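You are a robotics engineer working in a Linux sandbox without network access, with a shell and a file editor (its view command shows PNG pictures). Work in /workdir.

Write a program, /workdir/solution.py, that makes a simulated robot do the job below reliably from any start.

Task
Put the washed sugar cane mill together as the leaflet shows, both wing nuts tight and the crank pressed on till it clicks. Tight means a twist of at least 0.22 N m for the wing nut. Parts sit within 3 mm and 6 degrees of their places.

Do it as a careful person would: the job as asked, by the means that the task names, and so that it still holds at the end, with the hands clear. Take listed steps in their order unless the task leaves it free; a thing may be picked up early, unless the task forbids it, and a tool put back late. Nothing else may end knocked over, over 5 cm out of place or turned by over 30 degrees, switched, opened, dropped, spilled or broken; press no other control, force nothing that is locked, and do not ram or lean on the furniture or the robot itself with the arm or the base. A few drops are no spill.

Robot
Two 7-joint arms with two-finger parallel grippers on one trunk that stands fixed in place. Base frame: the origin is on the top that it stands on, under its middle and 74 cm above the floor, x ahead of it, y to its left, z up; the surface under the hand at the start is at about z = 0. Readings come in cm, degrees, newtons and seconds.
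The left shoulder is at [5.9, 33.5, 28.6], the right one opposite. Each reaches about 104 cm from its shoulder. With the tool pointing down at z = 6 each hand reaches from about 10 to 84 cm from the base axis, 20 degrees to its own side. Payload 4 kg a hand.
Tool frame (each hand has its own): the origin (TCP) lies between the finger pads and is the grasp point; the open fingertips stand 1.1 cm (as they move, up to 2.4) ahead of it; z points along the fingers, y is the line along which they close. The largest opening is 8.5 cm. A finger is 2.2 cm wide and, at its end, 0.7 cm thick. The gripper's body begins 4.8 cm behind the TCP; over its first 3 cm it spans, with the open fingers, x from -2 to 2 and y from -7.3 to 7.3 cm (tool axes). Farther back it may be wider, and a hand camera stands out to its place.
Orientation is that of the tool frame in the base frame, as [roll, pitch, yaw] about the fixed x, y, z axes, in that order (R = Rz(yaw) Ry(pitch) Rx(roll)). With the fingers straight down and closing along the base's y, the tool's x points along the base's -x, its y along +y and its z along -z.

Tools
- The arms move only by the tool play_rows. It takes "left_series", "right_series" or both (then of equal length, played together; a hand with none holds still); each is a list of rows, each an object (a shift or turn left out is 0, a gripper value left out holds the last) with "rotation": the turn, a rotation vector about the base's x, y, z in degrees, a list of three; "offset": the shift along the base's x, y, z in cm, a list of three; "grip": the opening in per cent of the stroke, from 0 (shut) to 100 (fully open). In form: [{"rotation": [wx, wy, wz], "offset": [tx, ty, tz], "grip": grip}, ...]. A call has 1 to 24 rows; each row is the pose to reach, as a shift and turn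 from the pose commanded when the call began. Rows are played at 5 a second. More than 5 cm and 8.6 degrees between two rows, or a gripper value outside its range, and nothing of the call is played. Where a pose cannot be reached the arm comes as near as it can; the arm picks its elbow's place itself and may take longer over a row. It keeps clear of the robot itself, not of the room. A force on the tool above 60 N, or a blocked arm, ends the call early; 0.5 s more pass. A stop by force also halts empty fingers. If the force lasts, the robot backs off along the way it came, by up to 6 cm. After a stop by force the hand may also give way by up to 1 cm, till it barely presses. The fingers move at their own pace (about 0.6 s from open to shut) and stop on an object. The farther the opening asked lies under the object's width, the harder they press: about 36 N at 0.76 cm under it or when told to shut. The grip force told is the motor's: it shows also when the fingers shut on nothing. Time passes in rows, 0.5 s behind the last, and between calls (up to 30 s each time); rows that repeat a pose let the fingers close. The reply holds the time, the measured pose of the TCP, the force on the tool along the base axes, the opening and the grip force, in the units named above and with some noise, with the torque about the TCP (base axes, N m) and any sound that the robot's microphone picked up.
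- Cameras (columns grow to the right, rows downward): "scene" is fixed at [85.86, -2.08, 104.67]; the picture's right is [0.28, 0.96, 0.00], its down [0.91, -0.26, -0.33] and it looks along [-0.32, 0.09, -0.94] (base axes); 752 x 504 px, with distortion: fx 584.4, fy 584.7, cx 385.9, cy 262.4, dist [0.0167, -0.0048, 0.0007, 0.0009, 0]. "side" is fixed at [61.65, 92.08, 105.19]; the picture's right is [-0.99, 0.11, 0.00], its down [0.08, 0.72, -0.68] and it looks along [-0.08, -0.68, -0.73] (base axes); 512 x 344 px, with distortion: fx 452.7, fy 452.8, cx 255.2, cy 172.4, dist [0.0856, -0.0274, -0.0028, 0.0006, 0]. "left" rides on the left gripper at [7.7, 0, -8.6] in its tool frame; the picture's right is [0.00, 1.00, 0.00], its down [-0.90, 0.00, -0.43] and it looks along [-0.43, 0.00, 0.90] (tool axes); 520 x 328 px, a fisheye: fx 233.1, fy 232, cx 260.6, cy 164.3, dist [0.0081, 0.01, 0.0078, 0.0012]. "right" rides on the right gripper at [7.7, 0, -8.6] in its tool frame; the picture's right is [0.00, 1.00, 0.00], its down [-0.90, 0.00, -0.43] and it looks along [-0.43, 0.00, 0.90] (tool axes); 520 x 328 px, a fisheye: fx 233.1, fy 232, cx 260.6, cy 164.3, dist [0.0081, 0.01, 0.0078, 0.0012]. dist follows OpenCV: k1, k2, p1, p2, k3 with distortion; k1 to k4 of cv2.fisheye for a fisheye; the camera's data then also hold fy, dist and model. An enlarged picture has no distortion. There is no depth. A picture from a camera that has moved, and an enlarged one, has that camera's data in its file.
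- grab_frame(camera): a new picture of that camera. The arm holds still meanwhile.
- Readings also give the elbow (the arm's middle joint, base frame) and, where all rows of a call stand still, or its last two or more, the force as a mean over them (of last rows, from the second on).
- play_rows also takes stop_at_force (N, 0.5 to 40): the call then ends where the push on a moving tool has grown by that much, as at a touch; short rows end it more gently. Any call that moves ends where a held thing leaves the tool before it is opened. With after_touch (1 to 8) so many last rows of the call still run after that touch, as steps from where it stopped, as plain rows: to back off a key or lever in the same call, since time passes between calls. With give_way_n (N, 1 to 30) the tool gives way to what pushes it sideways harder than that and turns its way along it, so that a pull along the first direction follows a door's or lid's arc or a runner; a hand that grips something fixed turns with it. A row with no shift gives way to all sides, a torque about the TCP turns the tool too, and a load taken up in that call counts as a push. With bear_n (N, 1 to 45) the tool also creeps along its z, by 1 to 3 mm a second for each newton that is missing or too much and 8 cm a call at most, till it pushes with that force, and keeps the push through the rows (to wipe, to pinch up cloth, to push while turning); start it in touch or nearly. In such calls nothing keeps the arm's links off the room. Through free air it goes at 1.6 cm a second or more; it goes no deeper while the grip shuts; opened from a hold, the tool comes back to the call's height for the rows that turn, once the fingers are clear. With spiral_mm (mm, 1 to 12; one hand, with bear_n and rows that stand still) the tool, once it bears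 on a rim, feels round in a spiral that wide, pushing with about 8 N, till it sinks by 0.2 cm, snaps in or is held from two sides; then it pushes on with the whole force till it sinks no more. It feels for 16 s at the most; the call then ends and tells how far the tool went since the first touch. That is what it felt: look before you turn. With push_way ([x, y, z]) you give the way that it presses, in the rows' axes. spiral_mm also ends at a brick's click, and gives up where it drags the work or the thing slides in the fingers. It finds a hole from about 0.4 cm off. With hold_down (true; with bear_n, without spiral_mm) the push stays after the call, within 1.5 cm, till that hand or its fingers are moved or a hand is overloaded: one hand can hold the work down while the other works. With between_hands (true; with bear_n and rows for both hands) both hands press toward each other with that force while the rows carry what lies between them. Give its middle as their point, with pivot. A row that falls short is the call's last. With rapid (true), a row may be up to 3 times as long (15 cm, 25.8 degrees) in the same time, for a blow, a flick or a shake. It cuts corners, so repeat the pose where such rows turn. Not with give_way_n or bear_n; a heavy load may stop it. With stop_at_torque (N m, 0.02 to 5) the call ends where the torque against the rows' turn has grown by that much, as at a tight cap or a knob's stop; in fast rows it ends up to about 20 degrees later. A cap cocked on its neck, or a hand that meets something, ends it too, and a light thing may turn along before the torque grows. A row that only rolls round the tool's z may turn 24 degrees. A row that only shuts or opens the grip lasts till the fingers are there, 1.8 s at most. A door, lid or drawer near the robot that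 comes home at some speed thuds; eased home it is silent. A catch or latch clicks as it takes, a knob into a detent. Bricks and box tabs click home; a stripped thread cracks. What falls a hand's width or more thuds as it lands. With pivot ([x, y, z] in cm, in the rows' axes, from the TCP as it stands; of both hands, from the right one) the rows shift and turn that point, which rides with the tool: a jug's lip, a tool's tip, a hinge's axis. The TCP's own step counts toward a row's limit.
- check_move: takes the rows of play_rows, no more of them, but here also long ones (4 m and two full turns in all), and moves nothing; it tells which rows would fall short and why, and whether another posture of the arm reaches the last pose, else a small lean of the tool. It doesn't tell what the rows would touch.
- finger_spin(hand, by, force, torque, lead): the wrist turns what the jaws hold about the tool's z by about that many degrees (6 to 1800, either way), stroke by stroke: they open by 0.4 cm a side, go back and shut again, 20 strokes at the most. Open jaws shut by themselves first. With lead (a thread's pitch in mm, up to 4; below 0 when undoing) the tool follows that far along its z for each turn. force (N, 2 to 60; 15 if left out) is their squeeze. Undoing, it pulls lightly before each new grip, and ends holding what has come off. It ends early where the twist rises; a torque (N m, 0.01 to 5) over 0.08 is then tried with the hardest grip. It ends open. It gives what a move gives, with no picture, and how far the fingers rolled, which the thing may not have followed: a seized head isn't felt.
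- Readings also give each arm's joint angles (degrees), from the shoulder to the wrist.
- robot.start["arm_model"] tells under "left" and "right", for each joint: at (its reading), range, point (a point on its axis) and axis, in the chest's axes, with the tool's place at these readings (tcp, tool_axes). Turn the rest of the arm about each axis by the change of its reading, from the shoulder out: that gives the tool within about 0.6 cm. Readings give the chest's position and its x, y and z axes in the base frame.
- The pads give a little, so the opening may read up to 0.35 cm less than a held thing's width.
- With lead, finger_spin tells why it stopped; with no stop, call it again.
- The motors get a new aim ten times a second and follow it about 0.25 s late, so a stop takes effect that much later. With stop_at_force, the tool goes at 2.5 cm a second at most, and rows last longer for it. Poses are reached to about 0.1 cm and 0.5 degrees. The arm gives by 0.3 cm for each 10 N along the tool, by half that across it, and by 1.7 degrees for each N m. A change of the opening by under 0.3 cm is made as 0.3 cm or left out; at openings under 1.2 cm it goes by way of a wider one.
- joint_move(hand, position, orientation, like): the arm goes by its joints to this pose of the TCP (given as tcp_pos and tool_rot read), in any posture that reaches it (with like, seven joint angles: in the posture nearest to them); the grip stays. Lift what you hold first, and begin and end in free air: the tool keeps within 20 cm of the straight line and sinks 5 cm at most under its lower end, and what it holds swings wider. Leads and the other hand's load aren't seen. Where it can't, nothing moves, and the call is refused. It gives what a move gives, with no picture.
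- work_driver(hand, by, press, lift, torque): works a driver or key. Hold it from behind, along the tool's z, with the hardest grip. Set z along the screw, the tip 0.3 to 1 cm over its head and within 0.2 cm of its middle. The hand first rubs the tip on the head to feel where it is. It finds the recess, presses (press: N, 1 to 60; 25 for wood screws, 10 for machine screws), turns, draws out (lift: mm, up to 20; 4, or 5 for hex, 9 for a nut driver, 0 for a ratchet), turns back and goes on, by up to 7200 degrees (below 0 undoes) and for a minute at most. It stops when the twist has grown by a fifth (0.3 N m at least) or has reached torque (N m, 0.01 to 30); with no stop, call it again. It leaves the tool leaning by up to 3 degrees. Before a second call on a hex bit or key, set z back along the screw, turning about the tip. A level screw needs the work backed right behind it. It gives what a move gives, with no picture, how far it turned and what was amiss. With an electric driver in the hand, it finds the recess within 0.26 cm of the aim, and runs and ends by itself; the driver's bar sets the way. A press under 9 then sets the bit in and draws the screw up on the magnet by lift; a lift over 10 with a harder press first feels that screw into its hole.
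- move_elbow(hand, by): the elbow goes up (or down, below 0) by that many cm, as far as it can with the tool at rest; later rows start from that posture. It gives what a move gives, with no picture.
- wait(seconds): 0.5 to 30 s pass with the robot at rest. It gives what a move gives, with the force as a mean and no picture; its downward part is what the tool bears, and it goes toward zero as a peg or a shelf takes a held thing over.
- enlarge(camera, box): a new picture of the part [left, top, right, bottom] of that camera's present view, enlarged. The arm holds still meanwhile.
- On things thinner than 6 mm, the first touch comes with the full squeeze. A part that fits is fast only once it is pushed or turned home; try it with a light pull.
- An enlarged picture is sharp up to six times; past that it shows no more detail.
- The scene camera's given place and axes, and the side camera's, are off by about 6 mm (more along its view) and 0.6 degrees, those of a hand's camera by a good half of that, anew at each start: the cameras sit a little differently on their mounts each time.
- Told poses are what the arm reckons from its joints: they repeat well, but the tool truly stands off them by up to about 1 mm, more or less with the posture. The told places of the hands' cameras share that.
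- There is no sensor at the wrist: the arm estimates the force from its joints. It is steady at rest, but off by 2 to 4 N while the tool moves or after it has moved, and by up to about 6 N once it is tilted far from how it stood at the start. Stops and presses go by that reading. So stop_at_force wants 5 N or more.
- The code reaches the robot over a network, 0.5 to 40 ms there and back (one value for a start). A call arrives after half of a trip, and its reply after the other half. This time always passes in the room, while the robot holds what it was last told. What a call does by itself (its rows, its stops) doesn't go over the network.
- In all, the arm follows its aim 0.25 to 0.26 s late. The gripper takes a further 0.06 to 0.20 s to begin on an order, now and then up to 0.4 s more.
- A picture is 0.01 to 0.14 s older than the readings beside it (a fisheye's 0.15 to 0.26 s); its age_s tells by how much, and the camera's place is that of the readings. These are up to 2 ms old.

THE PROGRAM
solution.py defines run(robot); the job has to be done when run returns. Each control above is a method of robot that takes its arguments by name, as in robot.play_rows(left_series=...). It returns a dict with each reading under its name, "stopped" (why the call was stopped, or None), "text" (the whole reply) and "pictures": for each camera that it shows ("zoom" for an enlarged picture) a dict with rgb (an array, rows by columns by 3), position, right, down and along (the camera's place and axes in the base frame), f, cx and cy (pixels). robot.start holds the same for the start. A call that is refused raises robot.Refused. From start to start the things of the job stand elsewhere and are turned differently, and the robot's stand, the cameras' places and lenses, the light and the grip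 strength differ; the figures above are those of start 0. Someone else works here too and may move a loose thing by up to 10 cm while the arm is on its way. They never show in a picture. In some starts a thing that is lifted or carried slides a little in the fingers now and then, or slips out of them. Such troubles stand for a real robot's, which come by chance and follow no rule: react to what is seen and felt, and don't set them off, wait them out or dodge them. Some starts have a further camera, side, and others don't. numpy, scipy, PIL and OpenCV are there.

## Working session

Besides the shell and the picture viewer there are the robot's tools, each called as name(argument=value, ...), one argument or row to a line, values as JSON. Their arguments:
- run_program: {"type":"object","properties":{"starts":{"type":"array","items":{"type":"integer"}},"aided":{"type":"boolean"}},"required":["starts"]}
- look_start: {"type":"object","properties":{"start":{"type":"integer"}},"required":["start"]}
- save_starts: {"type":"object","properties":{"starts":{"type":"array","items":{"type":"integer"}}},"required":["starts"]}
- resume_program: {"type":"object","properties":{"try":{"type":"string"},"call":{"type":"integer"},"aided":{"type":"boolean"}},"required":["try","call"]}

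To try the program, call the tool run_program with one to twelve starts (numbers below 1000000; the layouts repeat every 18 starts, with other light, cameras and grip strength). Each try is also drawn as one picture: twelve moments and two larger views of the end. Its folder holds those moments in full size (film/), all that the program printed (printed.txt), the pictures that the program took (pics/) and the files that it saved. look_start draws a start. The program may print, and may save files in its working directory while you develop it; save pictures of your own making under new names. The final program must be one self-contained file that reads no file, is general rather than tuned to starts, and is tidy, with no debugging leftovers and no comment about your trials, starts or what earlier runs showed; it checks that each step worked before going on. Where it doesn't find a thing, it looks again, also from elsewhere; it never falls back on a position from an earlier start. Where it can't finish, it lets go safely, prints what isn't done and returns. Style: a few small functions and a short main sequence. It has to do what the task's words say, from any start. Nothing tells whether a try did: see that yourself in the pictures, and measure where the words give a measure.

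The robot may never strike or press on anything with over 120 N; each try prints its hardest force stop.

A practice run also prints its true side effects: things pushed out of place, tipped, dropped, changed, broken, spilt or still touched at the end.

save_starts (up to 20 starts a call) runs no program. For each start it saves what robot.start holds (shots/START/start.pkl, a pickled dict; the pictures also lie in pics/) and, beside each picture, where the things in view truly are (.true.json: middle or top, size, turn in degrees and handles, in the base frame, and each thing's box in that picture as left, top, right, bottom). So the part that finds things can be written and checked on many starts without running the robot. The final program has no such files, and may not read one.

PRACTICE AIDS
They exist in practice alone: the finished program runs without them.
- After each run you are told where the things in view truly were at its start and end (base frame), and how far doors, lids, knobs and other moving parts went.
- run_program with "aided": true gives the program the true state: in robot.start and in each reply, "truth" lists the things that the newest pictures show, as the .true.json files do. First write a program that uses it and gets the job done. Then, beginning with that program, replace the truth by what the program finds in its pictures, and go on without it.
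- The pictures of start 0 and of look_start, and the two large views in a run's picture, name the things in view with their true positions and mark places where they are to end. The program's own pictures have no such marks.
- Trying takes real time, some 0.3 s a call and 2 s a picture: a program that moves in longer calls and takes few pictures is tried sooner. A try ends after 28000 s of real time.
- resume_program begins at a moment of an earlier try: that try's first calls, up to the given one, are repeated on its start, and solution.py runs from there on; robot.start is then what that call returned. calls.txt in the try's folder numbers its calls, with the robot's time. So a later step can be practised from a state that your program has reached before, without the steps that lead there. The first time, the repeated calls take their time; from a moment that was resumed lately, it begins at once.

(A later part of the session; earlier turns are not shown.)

```bash
cd /workdir; cat src/e_bench.py src/f_plans.py
```

```text
# ---------------------------------------------------------------- what stands where, and getting about

DOWN = axes((0, 0, 0), -Y, -Z)
CUBE = box(SIDES, SIDES, SIDES)
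NOWHERE = shift(z=-1000)


class Thing:
    """A thing on the table, or, once it has a seat, a part that sits in the frame."""

    def __init__(self, kind, pose):
        self.kind, self.shape, self.pose, self.seat = kind, kind.shape, pose, None

    @property
    def middle(self):
        return self.kind.middle(self.pose)

    @property
    def corners(self):
        return apply(self.pose, self.shape.corners)


class Bench:
    """The robot's arms and what it knows of the table. Misses are the tool's poses at which a grip has failed."""

    def __init__(self, robot):
        self.robot, self.things, self.frame, self.table = robot, [], None, None
        readings = dict(robot.start)
        self.left, self.right = self.arms = [Arm(robot, side, readings) for side in ('left', 'right')]
        self.scene_mount, self.misses, self.frame_moved = np.eye(4), [], False
        self.fixtures = [(MAST, np.eye(4))] + [(COLUMN, shift(*arm.shoulder[:2])) for arm in self.arms]

    def all_of(self, *kinds):
        return [thing for thing in self.things if thing.kind in kinds]

    def placed(self, *but):
        """The things that no hand holds, as a list of (shape, pose)."""
        but = (*but, *(arm.held for arm in self.arms))
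        return [(thing.shape, thing.pose) for thing in self.things if thing not in but]

    def set_frame(self, pose):
        self.frame.pose = pose
        for thing in self.things:
            thing.pose = thing.pose if thing.seat is None else pose @ thing.seat

    def other(self, arm):
        return self.right if arm is self.left else self.left

    def nearest_first(self, point):
        return sorted(self.arms, key=lambda arm: np.linalg.norm(point - arm.shoulder))

    def from_edge(self, point):
        """How far inside the table's outline a point lies."""
        return cv2.pointPolygonTest(self.table, (float(point[0]), float(point[1])), True)

    def level(self, point):
        """The height of the table or board under a point."""
        return max([0.0] + [BOARD_TOP for board in self.all_of(*BOARDS)
                            if board.shape.distance(apply(inv(board.pose), [[*point[:2], BOARD_TOP / 2]]))[0] < 0])

    def over_mill(self, point):
        return (np.abs(apply(inv(self.frame.pose), point)[:2]) < FRAME.shape.high[:2]).all()

    def room(self, arm, pose, width, enough, *but):
        """How far the arm at this pose keeps from everything, but no more than enough."""
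        body, other = arm.body(pose, width), self.other(arm)
        spare = clearance(body, other.body(other.pose, other.width), enough + 3) - 3
        return min(spare, clearance(body[1:], self.fixtures, enough),
                   clearance(body, self.placed(*but), enough), *(lowest(*piece) for piece in body))


def raised(pose, height):
    return shift(z=max(0.0, height - pose[2, 3])) @ pose


def waypoints(arm, start, goal):
    """Poses that a way from start to goal may pass: some over both ends and some strewn over the table."""
    poses = [shift(z=rise) @ end for end in (start, goal) for rise in (4, 10, 18, 28)]
    poses += [arm.links(arm.posture(shift(z=4) @ end) - np.eye(6)[1] * back + np.eye(6)[4] * back * keep)[2]
              for end in (start, goal) for back in (10, 22, 35) for keep in (0, 1)]
    poses += [arm.links(posture)[2] for posture in np.random.default_rng(0).uniform(LOWEST, HIGHEST, (1500, 6))]
    return [pose for pose in poses if arm.slack(pose) > 1 and pose[2, 2] < 0.05 and 12 < pose[0, 3] and pose[2, 3] < 55
            and abs(pose[1, 3]) < 68]


def route(bench, arm, start, goal):
    """The corners of a short, free way from start to goal; None if there is none."""
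    poses = [start, goal, *waypoints(arm, start, goal)]
    postures = np.array([arm.posture(pose) for pose in poses]) * [1, 1, 0.7, 0.5, 0.5, 0.2]
    lengths = np.linalg.norm(postures[:, None] - postures, axis=2) + 3
    rooms = [min(bench.room(arm, end, arm.width, 1.5) - 0.4, 0.8) for end in (start, goal)]

    @functools.lru_cache(None)
    def free(a, b):
        for pose in arm.sweep(poses[a], poses[b], 2, 8):
            margin = min(2.5, *(room + 0.12 * gap(pose, end)[0] for room, end in zip(rooms, (start, goal))))
            if bench.room(arm, pose, arm.width, max(margin, 0) + 0.1) < margin:
                return False
        return True

    for _ in range(400):
        previous, path = dijkstra(lengths, indices=1, return_predecessors=True)[1], [0]
        while path[-1] > 1 or len(path) == 1:
            path.append(previous[path[-1]])
        if path[-1] < 0:
            return None
        blocked = next((pair for pair in zip(path, path[1:]) if not free(*pair)), None)
        if blocked is None:
            return [poses[k] for k in path]
        lengths[blocked] = lengths[blocked[::-1]] = np.inf
    return None


def travel(bench, arm, goal):
    """Takes the hand through free air to the goal."""
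    corners = route(bench, arm, arm.pose, goal) if arm.slack(goal) > 0 else None
    if corners is None:
        raise Trouble(f'the {arm.side} arm has no free way')
    step, angle = (3.5, 7.0) if arm.held else (6.0, 18.0)
    poses = [pose for a, b in zip(corners, corners[1:]) for pose in (*arm.sweep(a, b, step, angle), b)]
    for part in (*(poses[k:k + 20] for k in range(0, len(poses), 20)), [goal]):
        arm.raise_elbow()
        if arm.play(part, rapid=not arm.held) or gap(arm.pose, part[-1])[0] > 1.5:
            raise Trouble(f'the {arm.side} arm was stopped on its way')


def go(bench, arm, goal):
    """Like travel, after the other arm has made way."""
    park(bench, bench.other(arm))
    travel(bench, arm, goal)


def parking(arm):
    return shift(22, arm.outward * 62, 38) @ turn(Z * arm.outward * 60) @ DOWN


def park(bench, arm):
    if gap(arm.pose, parking(arm))[0] > 2:
        travel(bench, arm, parking(arm))


# ---------------------------------------------------------------- finding the things

def scene_picture(bench):
    """A sharp picture of the whole table."""
    height, width = bench.robot.start['pictures']['scene']['rgb'].shape[:2]
    boxes = [[max(0, i * width / 3 - 4), max(0, j * height / 3 - 3),
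              min(width, (i + 1) * width / 3 + 4), min(height, (j + 1) * height / 3 + 3)]
             for i in range(3) for j in range(3)]
    tiles = [bench.robot.enlarge(camera='scene', box=part)['pictures']['zoom'] for part in boxes]
    return Picture(mosaic(tiles), bench.scene_mount, bench.fixtures)


def sightings(bench, picture, kind, spots, cell, *but):
    """(merit, share of edges confirmed, pose) of what looks like this kind near the spots, the best first."""
    others = [(thing.shape, thing.pose) for thing in bench.things
              if thing not in but and (thing.kind not in BOARDS or kind in BOARDS)]
    hidden = cv2.dilate(picture.covered(others + picture.screens), np.ones((9, 9))) > 0
    ground = picture.on_level(np.indices(hidden.shape)[::-1, ::8, ::8].transpose(1, 2, 0), 0.0)
    beyond = np.array([[bench.from_edge(point) < 0.5 for point in row] for row in ground], np.uint8)
    hidden |= cv2.resize(beyond, hidden.shape[::-1], interpolation=cv2.INTER_NEAREST) > 0
    clues, found = Clues(picture, kind, np.mean(spots, 0), cell, hidden), []
    for pose, top in clues.search(spots):
        middle, eye = kind.middle(pose), picture.pose[:3, 3]
        rise = bench.level(middle) * (kind in PARTS)
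        pose = shift(*(eye - middle) * rise / (eye - middle)[2]) @ pose
        pose, share = at_rest([picture], kind, pose, others, 0.2 + kind.shape.radius / 8)
        found.append((2 * share + clues.likeness(pose, top)[clues.half, clues.half], share, pose))
    return sorted(found, key=lambda sighting: -sighting[0])


def table_spots(bench, step, around=(45, 0), reach=75):
    """Points on the table, step apart, within reach of a place."""
    offsets = np.arange(-(reach // step), reach // step + 1) * step
    spots = [np.array([around[0] + x, around[1] + y, 0.0]) for x in offsets for y in offsets]
    return [spot for spot in spots if bench.from_edge(spot) > -step / 2]


def add_best(bench, picture, kind):
    """Notes the thing of this kind that the picture shows best. Returns the merit of that sighting."""
    merit, _, pose = (*sightings(bench, picture, kind, table_spots(bench, 16), 10), (0, 0, NOWHERE))[0]
    bench.things.append(Thing(kind, pose))
    return merit


def add_leaflet(bench, pictures):
    """Notes the leaflet: a light card that faces the frame, with the green table before and beside it."""
    card = apply(CARD, [(x, y, 0) for x in np.linspace(-20, 20, 11) for y in (1, 4, 9, 15, 22, 28)])
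    around = np.vstack([[(x, -11, 0) for x in np.linspace(-20, 20, 11)],
                        apply(CARD, [(22.5 * side, y, 0) for side in SIDES for y in (1, 3, 5, 8, 11, 14)])])
    points, weights = np.vstack([card, around]), np.r_[np.ones(len(card)), np.full(len(around), -2.0)]
    spots, best = np.array(table_spots(bench, 1.5, bench.frame.middle / 4, 40)), (-np.inf, None)
    votes = [np.pad((p.colours['light'] - p.colours['green']) * (1 - p.covered(p.screens)), 1) for p in pictures]
    for rotation in (turn(Z * yaw) for yaw in range(0, 360, 3)):
        facing = spots[unit(spots - bench.frame.middle) @ rotation[:3, 1] > 0.3]
        scores = np.zeros(len(facing))
        for picture, vote in zip(pictures, votes):
            pixels = np.clip(picture.project(facing[:, None] + apply(rotation, points)) + 1, 0, picture.size + 1).astype(int)
            scores += vote[pixels[..., 1], pixels[..., 0]] @ weights
        if len(facing) and scores.max() > best[0]:
            best = scores.max(), shift(*facing[scores.argmax()]) @ rotation
    bench.things.append(Thing(LEAFLET, refine(pictures[-1:], LEAFLET.shape, best[1], [1, 1, 0.01, 0.01, 0.01, 3], [], 2.5)[0]))


def viewpoints(bench, arm, target, distance, leans, roll):
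    """Free poses of the hand from which its camera looks at the target; those with an early lean and the
    wrist near that roll come first."""
    poses = []
    for (rank, lean), yaw in itertools.product(enumerate(leans), range(0, 360, 15)):
        tool = turn(Z * yaw) @ DOWN @ turn(Y * lean)
        pose = shift(*target - apply(tool @ arm.camera, [0, -0.15 * distance, distance])) @ tool
        if arm.slack(pose) > 6:
            poses.append((35 * rank + abs(arm.posture(pose)[5] - roll), pose))
    return (pose for _, pose in sorted(poses, key=lambda pair: pair[0])
            if clearance(arm.body(pose, 8.5), bench.placed(), 3) >= 3
            and clearance(gripper(pose, 8.5), bench.fixtures, 3) >= 3)


def view(bench, target, distance):
    """Brings a hand's camera over the target. Returns that arm."""
    for arm in bench.nearest_first(target):
        roll = np.clip(arm.posture(arm.pose)[5], -60, 60)
        for pose in viewpoints(bench, arm, target, distance, (25, 10, -5, 40, -20, 55), roll):
            arm.set_width(8.5)
            go(bench, arm, pose)
            return arm
    raise Trouble('no hand can look there')


def calibrate(bench, arm):
    """Looks at the frame from several sides to learn how the hand's camera truly sits, and where the frame is."""
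    frame, pictures = bench.frame, []
    for roll, leans in ((-110, (25, 5)), (-50, (-25, -10, 5)), (50, (-25, -10, 5)), (110, (25, 5))):
        go(bench, arm, next(viewpoints(bench, arm, frame.middle, 27, leans, roll)))
        pictures.append(arm.look(frame.corners))

    def settle(rough):
        numbers = 0.0
        for scale in (0.05, 0.1, 0.2, 0.4, 1.0):
            small = [picture.shrunk(scale) for picture in pictures]
            numbers, shares = fit(lambda n: [(p, p.told @ nudge(n[6:]), frame.shape, moved(frame.shape, rough, n[:6]), [])
                                             for p in small],
                                  [2, 2, 0.01, 0.01, 0.01, 2, 0.4, 0.4, 0.6, 0.4, 0.4, 0.4], (5, 4, 3, 2), numbers)
        return min(shares), moved(frame.shape, rough, numbers[:6]), nudge(numbers[6:])

    share, pose, mount = max((settle(shift(*1.5 * way) @ flat(frame.pose)) for way in (0 * X, X, -X, Y, -Y)),
                             key=lambda result: result[0])
    if share < 0.45:
        raise Trouble('the frame is not where it seemed to be')
    arm.mount = mount
    bench.set_frame(pose)


def find_frame(bench):
    """Looks for the frame anew, around the place where it was."""
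    frame, seated = bench.frame, [thing for thing in bench.things if thing.seat is not None]
    picture = view(bench, frame.middle, 36).look()
    seen = sightings(bench, picture, FRAME, table_spots(bench, 7, frame.middle, 14), 4.5, frame, *seated)
    if not seen or seen[0][0] < 1:
        raise Trouble('the frame is not to be seen')
    bench.set_frame(seen[0][2])
    bench.frame_moved = False


def survey(bench):
    """Gets the cameras to agree and notes everything on the table. Returns the parts that it isn't sure of."""
    for arm in bench.arms:
        arm.slide(raised(arm.pose, 40), 4.5)
        arm.swing_to(parking(arm))
    picture = scene_picture(bench)
    bench.table, bench.things = table_outline(picture), []
    if add_best(bench, picture, FRAME) < 1:
        raise Trouble('the frame is not to be seen')
    bench.frame = bench.things[0]
    go(bench, bench.right, shift(*bench.frame.pose[:2, 3] - (5, 8), 36) @ DOWN @ turn(Y * -6))
    add_leaflet(bench, [picture, bench.right.look()])
    told = bench.frame.middle
    for arm in (bench.right, bench.left):
        calibrate(bench, arm)
    picture.mount = bench.scene_mount = inv(picture.told) @ shift(*(bench.frame.middle - told) * [1, 1, 0]) @ picture.pose
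    for kind in BOARDS:
        add_best(bench, picture, kind)
        board = bench.things[-1]
        close = view(bench, board.middle, 32).look()
        board.pose = kind.nearest(at_rest([close], kind, board.pose, bench.placed(board), 1.2)[0], bench.frame.pose)
    return [bench.things[-1] for kind in PARTS if add_best(bench, picture, kind) < 1.9]
# ---------------------------------------------------------------- ways to hold and to carry the parts

STAND_OFF = 4.5
Carry = collections.namedtuple('Carry', 'cost grip start end')


class Grip:
    """The tool's pose in a part's own axes, the part's width there, and whether it can be fitted so.

    The open fingers are wider than the part by spare; shut, they may miss its width by play.
    """

    def __init__(self, pose, width, final=False, cost=0, spare=1.2, play=0.35):
        self.pose, self.width, self.final, self.cost, self.play = pose, width, final, cost, play
        self.opening = min(8.4, width + spare)


def grips(point, closing, approach, width, bite, leans=(0,), final=False, cost=0, spare=1.2):
    """Grips whose fingertips reach by bite past a point. They lean about the line of closing, best by the first lean."""
    return [Grip(axes(point, side * closing, apply(turn(closing * lean), approach)) @ shift(z=bite - fingertip(width)),
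                 width, final, cost + abs(lean - leans[0]), spare) for lean in leans for side in SIDES]


LEANS = (0, 12, -12, 25, -25)
GRIPS = {
    PAN: grips((0, -7.45, 2.2), Y, -Z, 0.3, 1.15, (0,), True) + grips((0, -7.45, 2.2), Y, -Z, 0.3, 0.9, LEANS, True, 10)
    + grips((0, 7.45, 2.2), Y, -Z, 0.3, 1.2, LEANS) + grips((0, -7.45, 2.2), Y, -Z, 0.3, 1.2, LEANS)
    + grips((4.05, 0, 2.2), X, -Z, 0.3, 1.2, LEANS) + grips((-4.05, 0, 2.2), X, -Z, 0.3, 1.2, LEANS),
    SIEVE: grips((0, 0, 4.2), Y, -Z, 0.3, 1.4, LEANS, True) + grips((0, 0, 3.4), X, -Y, 7.4, 0.13, (0,), True, 20),
    LOWER: grips((0, 0, 0), Y, -Z, 3.9, 0.9, LEANS, True),
    DRIVE: grips((0.3, 0, 0), Y, -Z, 3.95, 0.9, LEANS, True),
    BLOCK: grips((0, 0, 1.6), X, -Z, 1.8, 1.0, (0,), True) + grips((0, 0, 1.6), X, -Z, 1.8, 1.5, LEANS)
    + grips((0, 0, 0), Y, -X, 2.38, 0.0, (-45, -30, -60)) + grips((0, 0, 0), X, -Y, 1.8, 0.0, (45, 30, 60)),
    PLATE: grips((0, 0, 0.4), Y, -Z, 5.6, 0.8, LEANS, True),
    NUT: grips((0, 0, 2.2), Y, -Z, 0.35, 0.8, (0,), True) + grips((0, -0.76, 1.5), X, -Y, 3.55, 0, (0,), True),
    CRANK: grips((1.61, 0, -2.8), X, -Y, 0.82, 0.5, (0, -15), True, 0, 0.6)
    + grips((1.61, 0, -2.8), X, Y, 0.82, 0.65, (0, 15), True)
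    + grips((4.8, 0, -7.5), Z, Y, 2.6, 0.5, (45, 30, 60, 0, -30)) + grips((4.8, 0, -7.5), Z, -Y, 2.6, 0.5, (-45, -30, -60, 0, 30)),
}


def pinches(thing):
    """Rough grips, good only for moving the thing to a better place."""
    pose, found = thing.kind.level(thing.pose), []
    along = axes(thing.middle, pose[:3, np.abs(pose[2, :3]).argmin()], -Z)
    for yaw, lean, lift in itertools.product(range(0, 360, 15), (0, 15, -15, 30, -30), (0.05, 0.45, 0.9)):
        tool = along @ turn(Z * yaw) @ turn(Y * lean)
        tool = shift(z=thing.corners[:, 2].min() + lift + 1.1 * abs(tool[2, 0]) - tool[2, 3]) @ tool
        points = apply(inv(tool) @ thing.pose, thing.shape.skin)
        span = points[(np.abs(points[:, 0]) < 1.1) & (points[:, 2] < 0), 1]
        if len(span) and 0.2 < np.ptp(span) < 7.5:
            tool = tool @ shift(0, (span.min() + span.max()) / 2, -fingertip(np.ptp(span)))
            found.append(Grip(inv(pose) @ tool, np.ptp(span), False, 30 * np.ptp(span) + 100 * lift + abs(lean), 1.5, 2.0))
    return found


def awkwardness(bench, arm, thing, pose, grip):
    """What it costs the arm to hold the thing at this pose with this grip; inf if it can't."""
    tool = pose @ grip.pose
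    back, lean = tool @ shift(z=-STAND_OFF), tilt_of(tool[:3, 2], -Z)
    if lean > 91 or min(arm.slack(tool), arm.slack(back), arm.slack(shift(z=5) @ tool)) < 3:
        return np.inf
    if any(np.all(np.array(gap(tool @ turn(Z * flip), miss)) < (0.5, 8)) for miss in bench.misses for flip in (0, 180)):
        return np.inf
    boards = bench.all_of(*BOARDS)
    floors, others = [(board.shape, board.pose) for board in boards], bench.placed(thing, *boards)
    hands = [gripper(tool, grip.width), gripper(tool, grip.opening), gripper(back, grip.opening)]
    if any(min(lowest(*piece) for piece in hand) < -0.2 or clearance(hand, floors, 0.0) < -0.2 for hand in hands[:2]):
        return np.inf
    room = min(clearance(hand + arm.body(tool, 0)[:2], others + bench.fixtures[:1], 1.5) for hand in hands)
    posture = arm.posture(tool)
    strain = max(0, 25 - arm.slack(tool)) + 0.05 * abs(posture[5]) + 0.1 * abs(posture[3])
    return np.inf if room < 0.1 else grip.cost + 0.5 * lean + strain + 15 / room


def ways(bench, arm, thing, among, *poses):
    """For each of these grips that is possible at one of the poses, its least cost and the pose that gives it."""
    variants = [variant for pose in poses for variant in thing.kind.variants(pose)]
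    costs = {grip: min(((awkwardness(bench, arm, thing, variant, grip), variant) for variant in variants),
                       key=lambda pair: pair[0]) for grip in among}
    return {grip: pair for grip, pair in costs.items() if pair[0] < np.inf}


def best_carry(first, second, more=0.0):
    """The cheapest carry with a grip that two sets of ways share; more is added to its cost."""
    return min((Carry(first[grip][0] + second[grip][0] + more, grip, first[grip][1], second[grip][1])
                for grip in first if grip in second), key=lambda carry: carry.cost, default=Carry(np.inf, None, None, None))


def free_spots(bench, thing, giver, taker):
    """Bare places on the table or on a board that one arm reaches and where the other works easily, the best first."""
    heights = np.full((400, 400), -1.0, np.float32)
    solids = [np.c_[bench.table, np.zeros(len(bench.table))]]
    solids += [apply(pose, solid) for shape, pose in bench.placed(thing) + bench.fixtures for solid in shape.solids]
    for solid in sorted(solids, key=lambda corners: corners[:, 2].max()):
        cv2.fillConvexPoly(heights, cv2.convexHull((solid[:, 1::-1] * 2 + 200).round().astype(np.int32)), solid[:, 2].max())
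    room = sum(cv2.distanceTransform(np.uint8(np.abs(heights - level) < 0.1), cv2.DIST_L2, 5) for level in (0, BOARD_TOP)) / 2
    places = np.dstack([*(np.indices(heights.shape) - 200) / 2, heights])
    reach = {hand: np.linalg.norm((places - hand.shoulder)[..., :2], axis=2) for hand in bench.arms}
    merits = (6 * np.minimum(room - thing.shape.radius, 6) - np.abs(reach[taker] - 48) - np.maximum(reach[giver] - 64, 0)
              - 0.3 * np.linalg.norm(places - thing.middle, axis=2))
    merits[(room < thing.shape.radius + 1) | (places[..., 0] < 15) | (np.minimum(*reach.values()) < 27)
           | (reach[taker] > 70) | (reach[giver] > 80)] = -np.inf
    spots = []
    while len(spots) < 4 and merits.max() > -np.inf:
        spots.append(places.reshape(-1, 3)[merits.argmax()])
        merits[np.linalg.norm(places - spots[-1], axis=2) < 10] = -np.inf
    return spots


def plan(bench, thing, goals, fitters):
    """(arm, carry, whether it ends at a goal) for the first of the fewest carries by which a fitter gets to a goal."""
    kind = thing.kind
    arms = bench.nearest_first(thing.middle)
    takes = {arm: ways(bench, arm, thing, GRIPS[kind], thing.pose) for arm in arms}
    fits = {arm: ways(bench, arm, thing, [grip for grip in GRIPS[kind] if grip.final and arm in fitters], *goals)
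            for arm in arms}
    for arm in arms:
        if best_carry(takes[arm], fits[arm]).grip:
            return arm, best_carry(takes[arm], fits[arm]), True

    @functools.lru_cache(None)
    def stopovers(fitter, spot):
        """The thing's poses at a spot, and what it costs to get to the goal from each in one carry, in two and at all."""
        poses = [shift(*spot) @ turn(Z * yaw) @ rest for rest in kind.rests for yaw in range(0, 360, 30)]
        stops = [ways(bench, fitter, thing, GRIPS[kind], pose) for pose in poses]
        one = [best_carry(stop, fits[fitter]).cost for stop in stops]
        two = [min(best_carry(stop, other, more).cost for other, more in zip(stops, one)) for stop in stops]
        return poses, one, two, [0] * len(poses)

    for further, arm, fitter in itertools.product((1, 2, 3), arms, [arm for arm in arms if fits[arm]]):
        if further == 2:
            rough = ways(bench, arm, thing, pinches(thing), thing.pose)
            takes[arm].update(sorted(rough.items(), key=lambda item: item[1][0])[:16])
        for spot in free_spots(bench, thing, arm, fitter) if takes[arm] else ():
            stops = stopovers(fitter, tuple(spot))
            carries = [best_carry(takes[arm], ways(bench, arm, thing, takes[arm], pose), more)
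                       for pose, more in zip(stops[0], stops[further]) if more < np.inf]
            if any(carry.grip for carry in carries):
                return arm, min(carries, key=lambda carry: carry.cost), False
    bench.misses.clear()
    raise Trouble(f'no hand has a grip for the {kind.name}')
```

```bash
cd /workdir; cat src/g_handling.py src/h_steps.py src/i_main.py
```

```text
# ---------------------------------------------------------------- looking at a part, taking it and setting it down

OVER_MILL = 16.5


def around(points, margin):
    return (points[:, None] + margin * CUBE).reshape(-1, 3)


def inspect(bench, thing, spot):
    """Looks closely for the thing at a spot on the table. Returns the picture if it is there."""
    size, middle = thing.shape.radius, np.r_[spot[:2], bench.level(spot) + 1.5]
    picture = view(bench, middle, 19 + 0.8 * size).look(middle + (size + 2) * CUBE * [1, 1, 0])
    seen = sightings(bench, picture, thing.kind, [middle * [1, 1, 0]], 3, thing)
    if seen and seen[0][0] > 1.6:
        thing.pose = seen[0][2]
        return picture
    return None


def guesses(bench, thing):
    """Spots where the thing may be: where it was, then what wide views show near there, from afar and all over."""
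    def shown(picture, spots, cell):
        return [thing.kind.middle(pose) for merit, _, pose in sightings(bench, picture, thing.kind, spots, cell, thing)[:1]
                if merit > 1.0]

    def near(spot):
        try:
            return shown(view(bench, spot * [1, 1, 0], 30).look(), table_spots(bench, 7, spot, 14), 4.5)
        except Trouble:
            return []

    if thing.pose is not NOWHERE:
        yield thing.middle
        yield from near(thing.middle)
    for arm in bench.arms:
        park(bench, arm)
    yield from shown(scene_picture(bench), table_spots(bench, 16), 10)
    for spot in (*(board.middle for board in bench.all_of(*BOARDS)), *table_spots(bench, 26, reach=55)):
        yield from near(spot)


def locate(bench, thing):
    """Finds a loose thing exactly. Returns a close picture of it."""
    for spot in guesses(bench, thing):
        picture = inspect(bench, thing, spot)
        if picture:
            return picture
    thing.pose = NOWHERE
    raise Trouble(f'the {thing.kind.name} is not to be seen')


def grasp(bench, arm, thing, pose, grip, *pictures):
    """Shuts the fingers on the thing, which has about this pose; the pictures show it from elsewhere.

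    Returns by how much the thing is rolled from the pose that the grip is made for.
    """
    arm.set_width(grip.opening)
    go(bench, arm, pose @ grip.pose @ shift(z=-STAND_OFF))
    pictures = [*pictures, arm.look(around(thing.corners, 0.7))]
    level, screens = thing.kind.level(thing.pose), bench.placed(thing)
    rough = max((at_rest(pictures, thing.kind, start, screens, 0.6) for start in (thing.pose, level @ inv(thing.pose) @ level)),
                key=lambda result: result[1])[0]
    thing.pose, share = at_rest(pictures[-1:], thing.kind, rough, screens, 0.15)
    if share < 0.35:
        raise Trouble(f'the {thing.kind.name} has moved')
    tool = thing.kind.nearest(thing.pose, pose) @ grip.pose
    tool = shift(z=max(0, bench.level(tool[:3, 3]) - 0.05 - lowest(*gripper(tool, grip.width)[0]))) @ tool
    arm.slide(tool @ shift(z=-STAND_OFF))
    arm.slide(tool, stop_at_force=7)
    arrived = gap(arm.pose, tool)[0] < 0.35
    if arrived:
        arm.set_width(0)
    if not arrived or arm.width < EMPTY or abs(arm.width + 0.1 - grip.width) > grip.play:
        bench.misses.append(tool)
        arm.set_width(grip.opening)
        arm.slide(tool @ shift(z=-STAND_OFF))
        raise Trouble(f'the {thing.kind.name} is not between the fingers' if arrived else 'something is in the way')
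    rolled = inv(thing.kind.level(thing.pose)) @ thing.pose
    arm.held, arm.grip, arm.in_hand = thing, grip, inv(grip.pose) @ rolled
    thing.pose = arm.taken_from = arm.pose @ arm.in_hand
    return rolled


def lift(bench, arm):
    """Lifts the held thing off what it stands on, or out of the mill."""
    pose = arm.pose @ arm.in_hand
    rise = (OVER_MILL - lowest(arm.held.shape, pose)) * bench.over_mill(arm.held.kind.middle(pose))
    arm.slide(shift(z=max(rise, 3)) @ arm.pose, 1.0)


def take(bench, arm, thing, carry, picture):
    """Picks the thing up. Returns the pose that it will have at the end of the carry."""
    rolled = grasp(bench, arm, thing, carry.start, carry.grip, picture)
    if carry.grip.final:
        see_gripped(bench, arm, arm.look(around(thing.corners, 0.5)))
    lift(bench, arm)
    return carry.end @ rolled


def fit_held(bench, arm, picture, spread, doubt, angle=0):
    """Like refine, for the held thing: it moves between the pads, from a start that is turned there by angle."""
    thing, tool = arm.held, arm.pose
    pads = axes(apply(tool, (0, 0, fingertip(arm.width) - 0.7)), tool[:3, 1], Z - tool[:3, 1] * tool[2, 1])
    start = moved(thing.shape, tool @ arm.bias @ arm.in_hand, np.r_[0, 0, 0, Y * angle], pads)
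    roll = 6 * np.abs((inv(pads) @ start)[:3, 2]) * (thing.kind is NUT and arm.width > 1)
    level, down, swing = spread
    return refine([picture], thing.shape, start, [level, 0.03, down, *(roll + (0.2, swing, 0.2))], bench.placed(), doubt, pads)


def see_gripped(bench, arm, picture):
    """Learns how the thing sits in the fingers while it still stands at a known height, and so by how much it
    looks farther from the camera than it is."""
    thing, arm.bias = arm.held, np.eye(4)
    seen, share = fit_held(bench, arm, picture, (0.4, 0.4, 0.2), 0.6)
    if share < 0.25:
        raise Trouble(f'the {thing.kind.name} sits askew in the fingers')
    sight = thing.kind.middle(seen) - picture.pose[:3, 3]
    arm.bias = shift(*sight @ arm.pose[:3, :3] * (thing.kind.middle(seen) - thing.middle)[2] / min(sight[2], -5))
    arm.in_hand = inv(arm.pose @ arm.bias) @ seen


def see_held(bench, arm, picture):
    """Corrects where the held thing sits in the fingers. The more it would have slid, the clearer that has to show."""
    fits = [fit_held(bench, arm, picture, spread, doubt)
            for spread, doubt in (((0.02, 0.02, 0.2), 0.6), ((0.02, 0.5, 2), 1.2), ((0.5, 0.5, 8), 1.2))]
    if max(share for _, share in fits) < 0.45:
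        fits += [fit_held(bench, arm, picture, (0.5, 0.5, 8), 1.2, angle) for angle in range(-75, 76, 10)]
    seen, share = fits[np.argmax([share - (0, 0.03, 0.15)[min(k, 2)] for k, (_, share) in enumerate(fits)])]
    arm.in_hand = inv(arm.pose @ arm.bias) @ seen
    arm.held.pose = arm.pose @ arm.in_hand
    if share < 0.25:
        raise Trouble(f'the {arm.held.kind.name} sits askew in the fingers')


def bring(arm, pose):
    """The pose of the tool that puts the held thing at this pose."""
    return pose @ inv(arm.in_hand)


def let_go(bench, arm):
    """Opens the fingers, if they hold anything, and draws them back."""
    if arm.held:
        arm.held.pose, arm.held = arm.pose @ arm.in_hand, None
        bench.set_frame(bench.frame.pose)
        arm.set_width(max(arm.grip.opening, arm.width + 0.6))
        arm.slide(arm.pose @ shift(z=-STAND_OFF), 1.5)


def set_down(bench, arm, pose):
    """Stands the held thing on the table."""
    go(bench, arm, bring(arm, shift(z=2.0) @ pose))
    if not arm.slide(bring(arm, shift(z=0.4) @ pose), 0.4, stop_at_force=6):
        arm.slide(bring(arm, shift(z=-0.1) @ pose), 0.1, stop_at_force=6)
    let_go(bench, arm)


def put_aside(bench, arm):
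    """Stands the held thing where it came from or, if it no longer sits in the fingers so, on a bare place."""
    thing, kind = arm.held, arm.held.kind
    rolled = inv(kind.level(arm.taken_from)) @ arm.taken_from
    grip = Grip(rolled @ inv(arm.in_hand), arm.width)
    hanging = DOWN @ inv(grip.pose)
    hanging = shift(z=-min(lowest(thing.shape, hanging), lowest(*gripper(DOWN, arm.width)[0]))) @ hanging
    places = [shift(*spot) @ turn(Z * yaw) for spot in free_spots(bench, thing, arm, arm) for yaw in range(0, 360, 30)]
    for poses in ([kind.level(arm.taken_from)], [place @ rest for place in places for rest in kind.rests],
                  [place @ hanging for place in places]):
        costs = [awkwardness(bench, arm, thing, pose, grip) for pose in poses]
        if min(costs, default=np.inf) < np.inf:
            return set_down(bench, arm, poses[np.argmin(costs)] @ rolled)
    raise Trouble(f'there is no place for the {kind.name}')
# ---------------------------------------------------------------- fitting the parts

# The places of the parts in the frame's axes, in the leaflet's order; a nut's is where its thread begins.
SEATS = {PAN: [shift(0, PAN_Y, 1.4)], SIEVE: [shift(0, PAN_Y - 3.5, 1.8)], LOWER: [shift(0, AXIS_Y, 6.35)],
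         BLOCK: [shift(side * POST_X, AXIS_Y, 8.45) for side in SIDES], DRIVE: [shift(0, AXIS_Y, 10.55)],
         PLATE: [shift(0, AXIS_Y, 13.0)], NUT: [shift(*stud, 14.4) for stud in STUDS],
         CRANK: [shift(7.17, AXIS_Y, 10.55)]}
# The turns at its seat among which a part may be put in.
TURNS = {NUT: [Z * angle for angle in range(0, 180, 10)], CRANK: [X * angle for angle in (90, 105, -45, -30, -60)]}
# The heights over its seat at which a part is lined up anew; it is lowered to the last one.
HEIGHTS = {PAN: (12.5, 1.3, 0), SIEVE: (2.6, 0), LOWER: (8.0, 0), BLOCK: (6.6, 4.2), DRIVE: (3.8, 0), PLATE: (2.7, 0),
           NUT: (1.3, 0), CRANK: (0,)}
NUT_HOME = 13.8
TIGHT = 0.45


def see_frame(bench, arm, picture):
    """Corrects the frame's pose from a picture of the hand's camera."""
    frame = bench.frame
    screens = bench.placed(frame) + arm.body(arm.pose, arm.width)[4:]
    pose, share = refine([picture], frame.shape, flat(frame.pose), [0.2, 0.2, 0.05, 0.1, 0.1, 0.4], screens, 0.8)
    if share > 0.3:
        bench.set_frame(pose)
    elif len(picture.edges(frame.shape, frame.pose, screens)[0]) > 100:
        bench.frame_moved = True
        raise Trouble('the frame is not where it was')


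def come_over(bench, arm, place):
    """Carries the held part over a place in the frame's axes, high enough to clear the mill."""
    tool = bring(arm, bench.frame.pose @ place)
    rise = OVER_MILL - min(lowest(*piece) for piece in arm.body(tool, arm.width))
    while rise > 1 and arm.slack(shift(z=rise) @ tool) < 3:
        rise -= 1
    go(bench, arm, shift(z=max(rise, 1)) @ tool)


def line_up(bench, arm, place):
    """Brings the held part to a place in the frame's axes, by sight of both."""
    thing = arm.held
    for _ in range(3):
        thing.pose = arm.pose @ arm.in_hand
        corners = np.vstack([thing.corners, apply(bench.frame.pose @ shift(z=-2) @ place, thing.shape.corners)])
        picture = arm.look(around(corners, 0.5 + 3 / thing.shape.radius))
        see_frame(bench, arm, picture)
        see_held(bench, arm, picture)
        goal = bring(arm, bench.frame.pose @ place)
        miss = gap(arm.pose, goal)
        if arm.slack(goal) < 0 or clearance(gripper(goal, arm.width), bench.placed(), 0.1) < 0:
            raise Trouble(f'the {thing.kind.name} has slid too far in the fingers')
        arm.slide(goal, 1.5)
        if miss[0] < 0.15 and miss[1] < 1.0:
            return


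def ease_in(arm, goal, way, short):
    """Moves the held part along way to the tool's goal, feeling round for the opening if it stops too far short."""
    arm.slide(goal, 0.5, stop_at_force=7)
    if (goal - arm.pose)[:3, 3] @ way > short:
        arm.slide(shift(*way * -0.2) @ arm.pose)
        arm.play([arm.pose] * 3, bear_n=6, spiral_mm=4, push_way=way.tolist())
    if (goal - arm.pose)[:3, 3] @ way > short:
        raise Trouble(f'the {arm.held.kind.name} does not go in')


def sits(bench, thing, seat, picture):
    """Whether the picture shows the part in this seat. If it isn't even near, it is taken to have fallen."""
    place = bench.frame.pose @ seat
    pose, share = refine([picture], thing.shape, place, [0.3, 0.3, 0.8, 3, 3, 3], bench.placed(thing), 1.5)
    if share > 0.45 and np.linalg.norm(thing.kind.middle(pose) - thing.kind.middle(place)) < 0.5:
        thing.seat, thing.pose = seat, place
        return True
    thing.seat, thing.pose = None, pose if share > 0.55 else shift(z=-lowest(thing.shape, place)) @ place
    return False


def lower_in(bench, arm, seat):
    """Lowers the held part into its seat and lets go. Tells whether it is then seen to sit there."""
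    thing, heights = arm.held, HEIGHTS[arm.held.kind]
    come_over(bench, arm, shift(z=heights[0]) @ seat)
    for here, there in zip(heights, heights[1:]):
        line_up(bench, arm, shift(z=here) @ seat)
        ease_in(arm, bring(arm, bench.frame.pose @ shift(z=there - 0.1) @ seat), -Z, 0.5)
    let_go(bench, arm)
    return sits(bench, thing, seat, arm.look(around(apply(bench.frame.pose @ seat, thing.shape.corners), 1.0)))


def hold_mill(bench, arm):
    """Steadies the mill by its top plate, as far from the other arm as it can."""
    plate = bench.all_of(PLATE)[0]
    options = [(pose, grip) for pose in PLATE.variants(plate.pose) for x in (0, 1, 2)
               for grip in grips((x, 0, 0.4), Y, -Z, 5.6, 0.8, (0, 12, 24, 34, 44))]
    costs = [awkwardness(bench, arm, plate, pose, grip) - 40 * bench.room(arm, pose @ grip.pose, grip.opening, 3, *bench.things)
             for pose, grip in options]
    (pose, grip), cost = options[np.argmin(costs)], min(costs)
    tool = pose @ grip.pose
    if cost == np.inf:
        raise Trouble('no hand can hold the mill')
    arm.set_width(grip.opening)
    travel(bench, arm, tool @ shift(z=-STAND_OFF))
    arm.slide(tool, stop_at_force=7)
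    arm.set_width(0)
    arm.held, arm.grip, arm.in_hand = plate, grip, inv(grip.pose)
    if abs(arm.width - grip.width) > grip.play:
        raise Trouble('the top plate is not between the fingers')


def bear(arm, way, force):
    """Pushes along way with that force. Returns how far the tool went."""
    start = arm.pose
    arm.play([start] * 10, bear_n=force, push_way=way.tolist())
    return (arm.pose - start)[:3, 3] @ way


def press_on(bench, arm, seat):
    """Presses the held crank onto the shaft till it clicks, while the other hand holds the mill."""
    come_over(bench, arm, shift(x=3.4) @ seat)
    line_up(bench, arm, shift(x=3.4) @ seat)
    hold_mill(bench, bench.other(arm))
    line_up(bench, arm, shift(x=2.7) @ seat)
    inward, arm.heard = -bench.frame.pose[:3, 0], ''
    ease_in(arm, bring(arm, bench.frame.pose @ shift(x=0.25) @ seat), inward, 0.8)
    for force in (30, 42):
        if 'snap' not in arm.heard:
            bear(arm, inward, force)
    bear(arm, inward, 1)
    if 'snap' not in arm.heard and bear(arm, -inward, 10) > 1.5:
        raise Trouble('the crank does not click on')
    arm.held.seat = SEATS[CRANK][0]
    for hand in (arm, bench.other(arm)):
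        let_go(bench, hand)


def twist(arm):
    """The torque with which the held thing resists a turn about the tool's z."""
    return -arm.reading('wrist_torque') @ arm.pose[:3, 2]


def is_tight(arm):
    """Turns the nut on by small steps from a slack start. Tells whether it resists with the torque wanted."""
    slack = twist(arm)
    for _ in range(5):
        arm.play([arm.pose @ turn(Z * 3)] * 3)
        if twist(arm) - slack > TIGHT:
            return True
    return False


def tighten(bench, nut):
    """Turns a nut down its stud, half a turn to a grip, till it is tight."""
    grip = GRIPS[NUT][0]
    cost, arm, pose = min(((awkwardness(bench, arm, nut, pose, grip), arm, pose)
                           for arm in bench.arms for pose in NUT.variants(nut.pose)), key=lambda option: option[0])
    if cost == np.inf:
        raise Trouble('no hand can turn the wing nut')
    grasp(bench, arm, nut, pose, grip)
    place = nut.seat[:3, 3].copy()
    for _ in range(24):
        angles = np.linspace(0, min(180, 90 - arm.posture(arm.pose)[5]), 24)[1:]
        stopped = angles[0] > 0 and arm.play([arm.pose @ turn(Z * angle) for angle in angles], stop_at_torque=0.4)
        tight = stopped and is_tight(arm)
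        place[2] = NUT_HOME if tight else max(place[2] - 0.04, NUT_HOME + 0.1)
        nut.seat = axes(place, (inv(bench.frame.pose) @ arm.pose @ arm.in_hand)[:3, 1], Z)
        if tight:
            let_go(bench, arm)
            if sits(bench, Thing(NUT, nut.pose), nut.seat, arm.look(around(nut.corners, 1.0))):
                return
            raise Trouble('the wing nut is stuck before it is down')
        if arm.posture(arm.pose)[5] > 45:
            arm.set_width(4.6)
            arm.play([arm.pose @ turn(Z * -22.5 * k) for k in range(1, 9)], rapid=True)
            arm.raise_elbow()
            arm.slide(bring(arm, bench.frame.pose @ nut.seat @ turn(Z * 180)))
            arm.set_width(0)
    raise Trouble('the wing nut does not get tight')


def free_seats(bench, kind):
    """The places in the frame's axes that a part of this kind may still take, with all the turns allowed there."""
    taken = [other.seat for other in bench.all_of(kind) if other.seat is not None]
    return [seat @ turn(rotvec) for seat in SEATS[kind] for rotvec in TURNS.get(kind, [0 * Z])
            if all(gap(seat, other)[0] > 2 for other in taken)]


def find_part(bench, thing):
    """Finds a part: in the mill if it was last seen there, else on the table. Returns a close picture of it."""
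    if thing.pose is not NOWHERE and bench.over_mill(thing.middle):
        seat = min(free_seats(bench, thing.kind), key=lambda seat: sum(thing.kind.gap(bench.frame.pose @ seat, thing.pose)))
        corners = apply(bench.frame.pose @ seat, thing.shape.corners)
        picture = view(bench, corners.mean(0), 24).look(around(corners, 1.5))
        if sits(bench, thing, seat, picture) or thing.corners[:, 2].min() > 0.5:
            return picture
    return locate(bench, thing)


def fit_part(bench, thing):
    """Carries a part to a free seat, by way of the table where it needs another grip."""
    kind, above = thing.kind, shift(z=HEIGHTS[thing.kind][-1])
    fitters = [arm for arm in bench.arms if kind is not CRANK or arm.outward * bench.frame.pose[1, 0] >= 0]
    for _ in range(6):
        picture = find_part(bench, thing)
        if thing.seat is not None:
            return
        goals = [bench.frame.pose @ above @ seat for seat in free_seats(bench, kind)]
        arm, carry, final = plan(bench, thing, goals, fitters)
        end = take(bench, arm, thing, carry, picture)
        seat = inv(bench.frame.pose @ above) @ end
        if not final:
            set_down(bench, arm, end)
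        elif kind is CRANK:
            return press_on(bench, arm, seat)
        elif lower_in(bench, arm, seat):
            return
    raise Trouble(f'the {kind.name} does not come to sit in its place')
# ---------------------------------------------------------------- the job

def set_in_order(bench):
    """Lets go of the mill, puts loose parts that the hands hold aside, and finds the frame if it has moved."""
    loose = [arm for arm in bench.arms if arm.held and arm.held.seat is None]
    for arm in loose:
        arm.call('wait', seconds=0.5)
        if bench.other(arm).held:
            arm.slide(shift(*3 * bench.frame.pose[:3, 0]) @ arm.pose, 0.5)
        lift(bench, arm)
    for arm in bench.arms:
        if arm not in loose:
            let_go(bench, arm)
    for arm in loose:
        put_aside(bench, arm)
    if bench.frame_moved:
        find_frame(bench)


def attempt(bench, tries, step, *arguments):
    """Does a step, setting things in order and trying again when it goes wrong."""
    for _ in range(tries):
        try:
            set_in_order(bench)
            return step(bench, *arguments)
        except (Trouble, bench.robot.Refused) as trouble:
            print(f'{step.__name__}: {trouble}')
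    raise Trouble(f'{step.__name__} has failed {tries} times')


def withdraw(bench, arm):
    """Takes the hand clear. What it can't put aside, it lowers till it touches and leaves there."""
    try:
        attempt(bench, 2, park, arm)
    except Trouble:
        with contextlib.suppress(Trouble, bench.robot.Refused):
            if arm.held:
                arm.slide(shift(z=-arm.pose[2, 3]) @ arm.pose, 0.5, stop_at_force=6)
                let_go(bench, arm)
            arm.slide(raised(arm.pose, 30), stop_at_force=10)


def run(robot):
    bench = Bench(robot)
    to_do = [(step, kind, k) for kind, seats in SEATS.items() for k in range(len(seats))
             for step in ((fit_part, tighten) if kind is NUT else (fit_part,))]
    try:
        for doubtful in attempt(bench, 3, survey):
            attempt(bench, 2, locate, doubtful)
        while to_do:
            step, kind, k = to_do[0]
            attempt(bench, 7, step, bench.all_of(kind)[k])
            to_do.pop(0)
        print('The mill is put together: both wing nuts are tight and the crank has clicked on.')
    except Trouble as trouble:
        print(f'Stopped, as {trouble}. Not done:', ', '.join(f'{step.__name__} ({kind.name})' for step, kind, _ in to_do))
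    for arm in bench.arms:
        withdraw(bench, arm)
```

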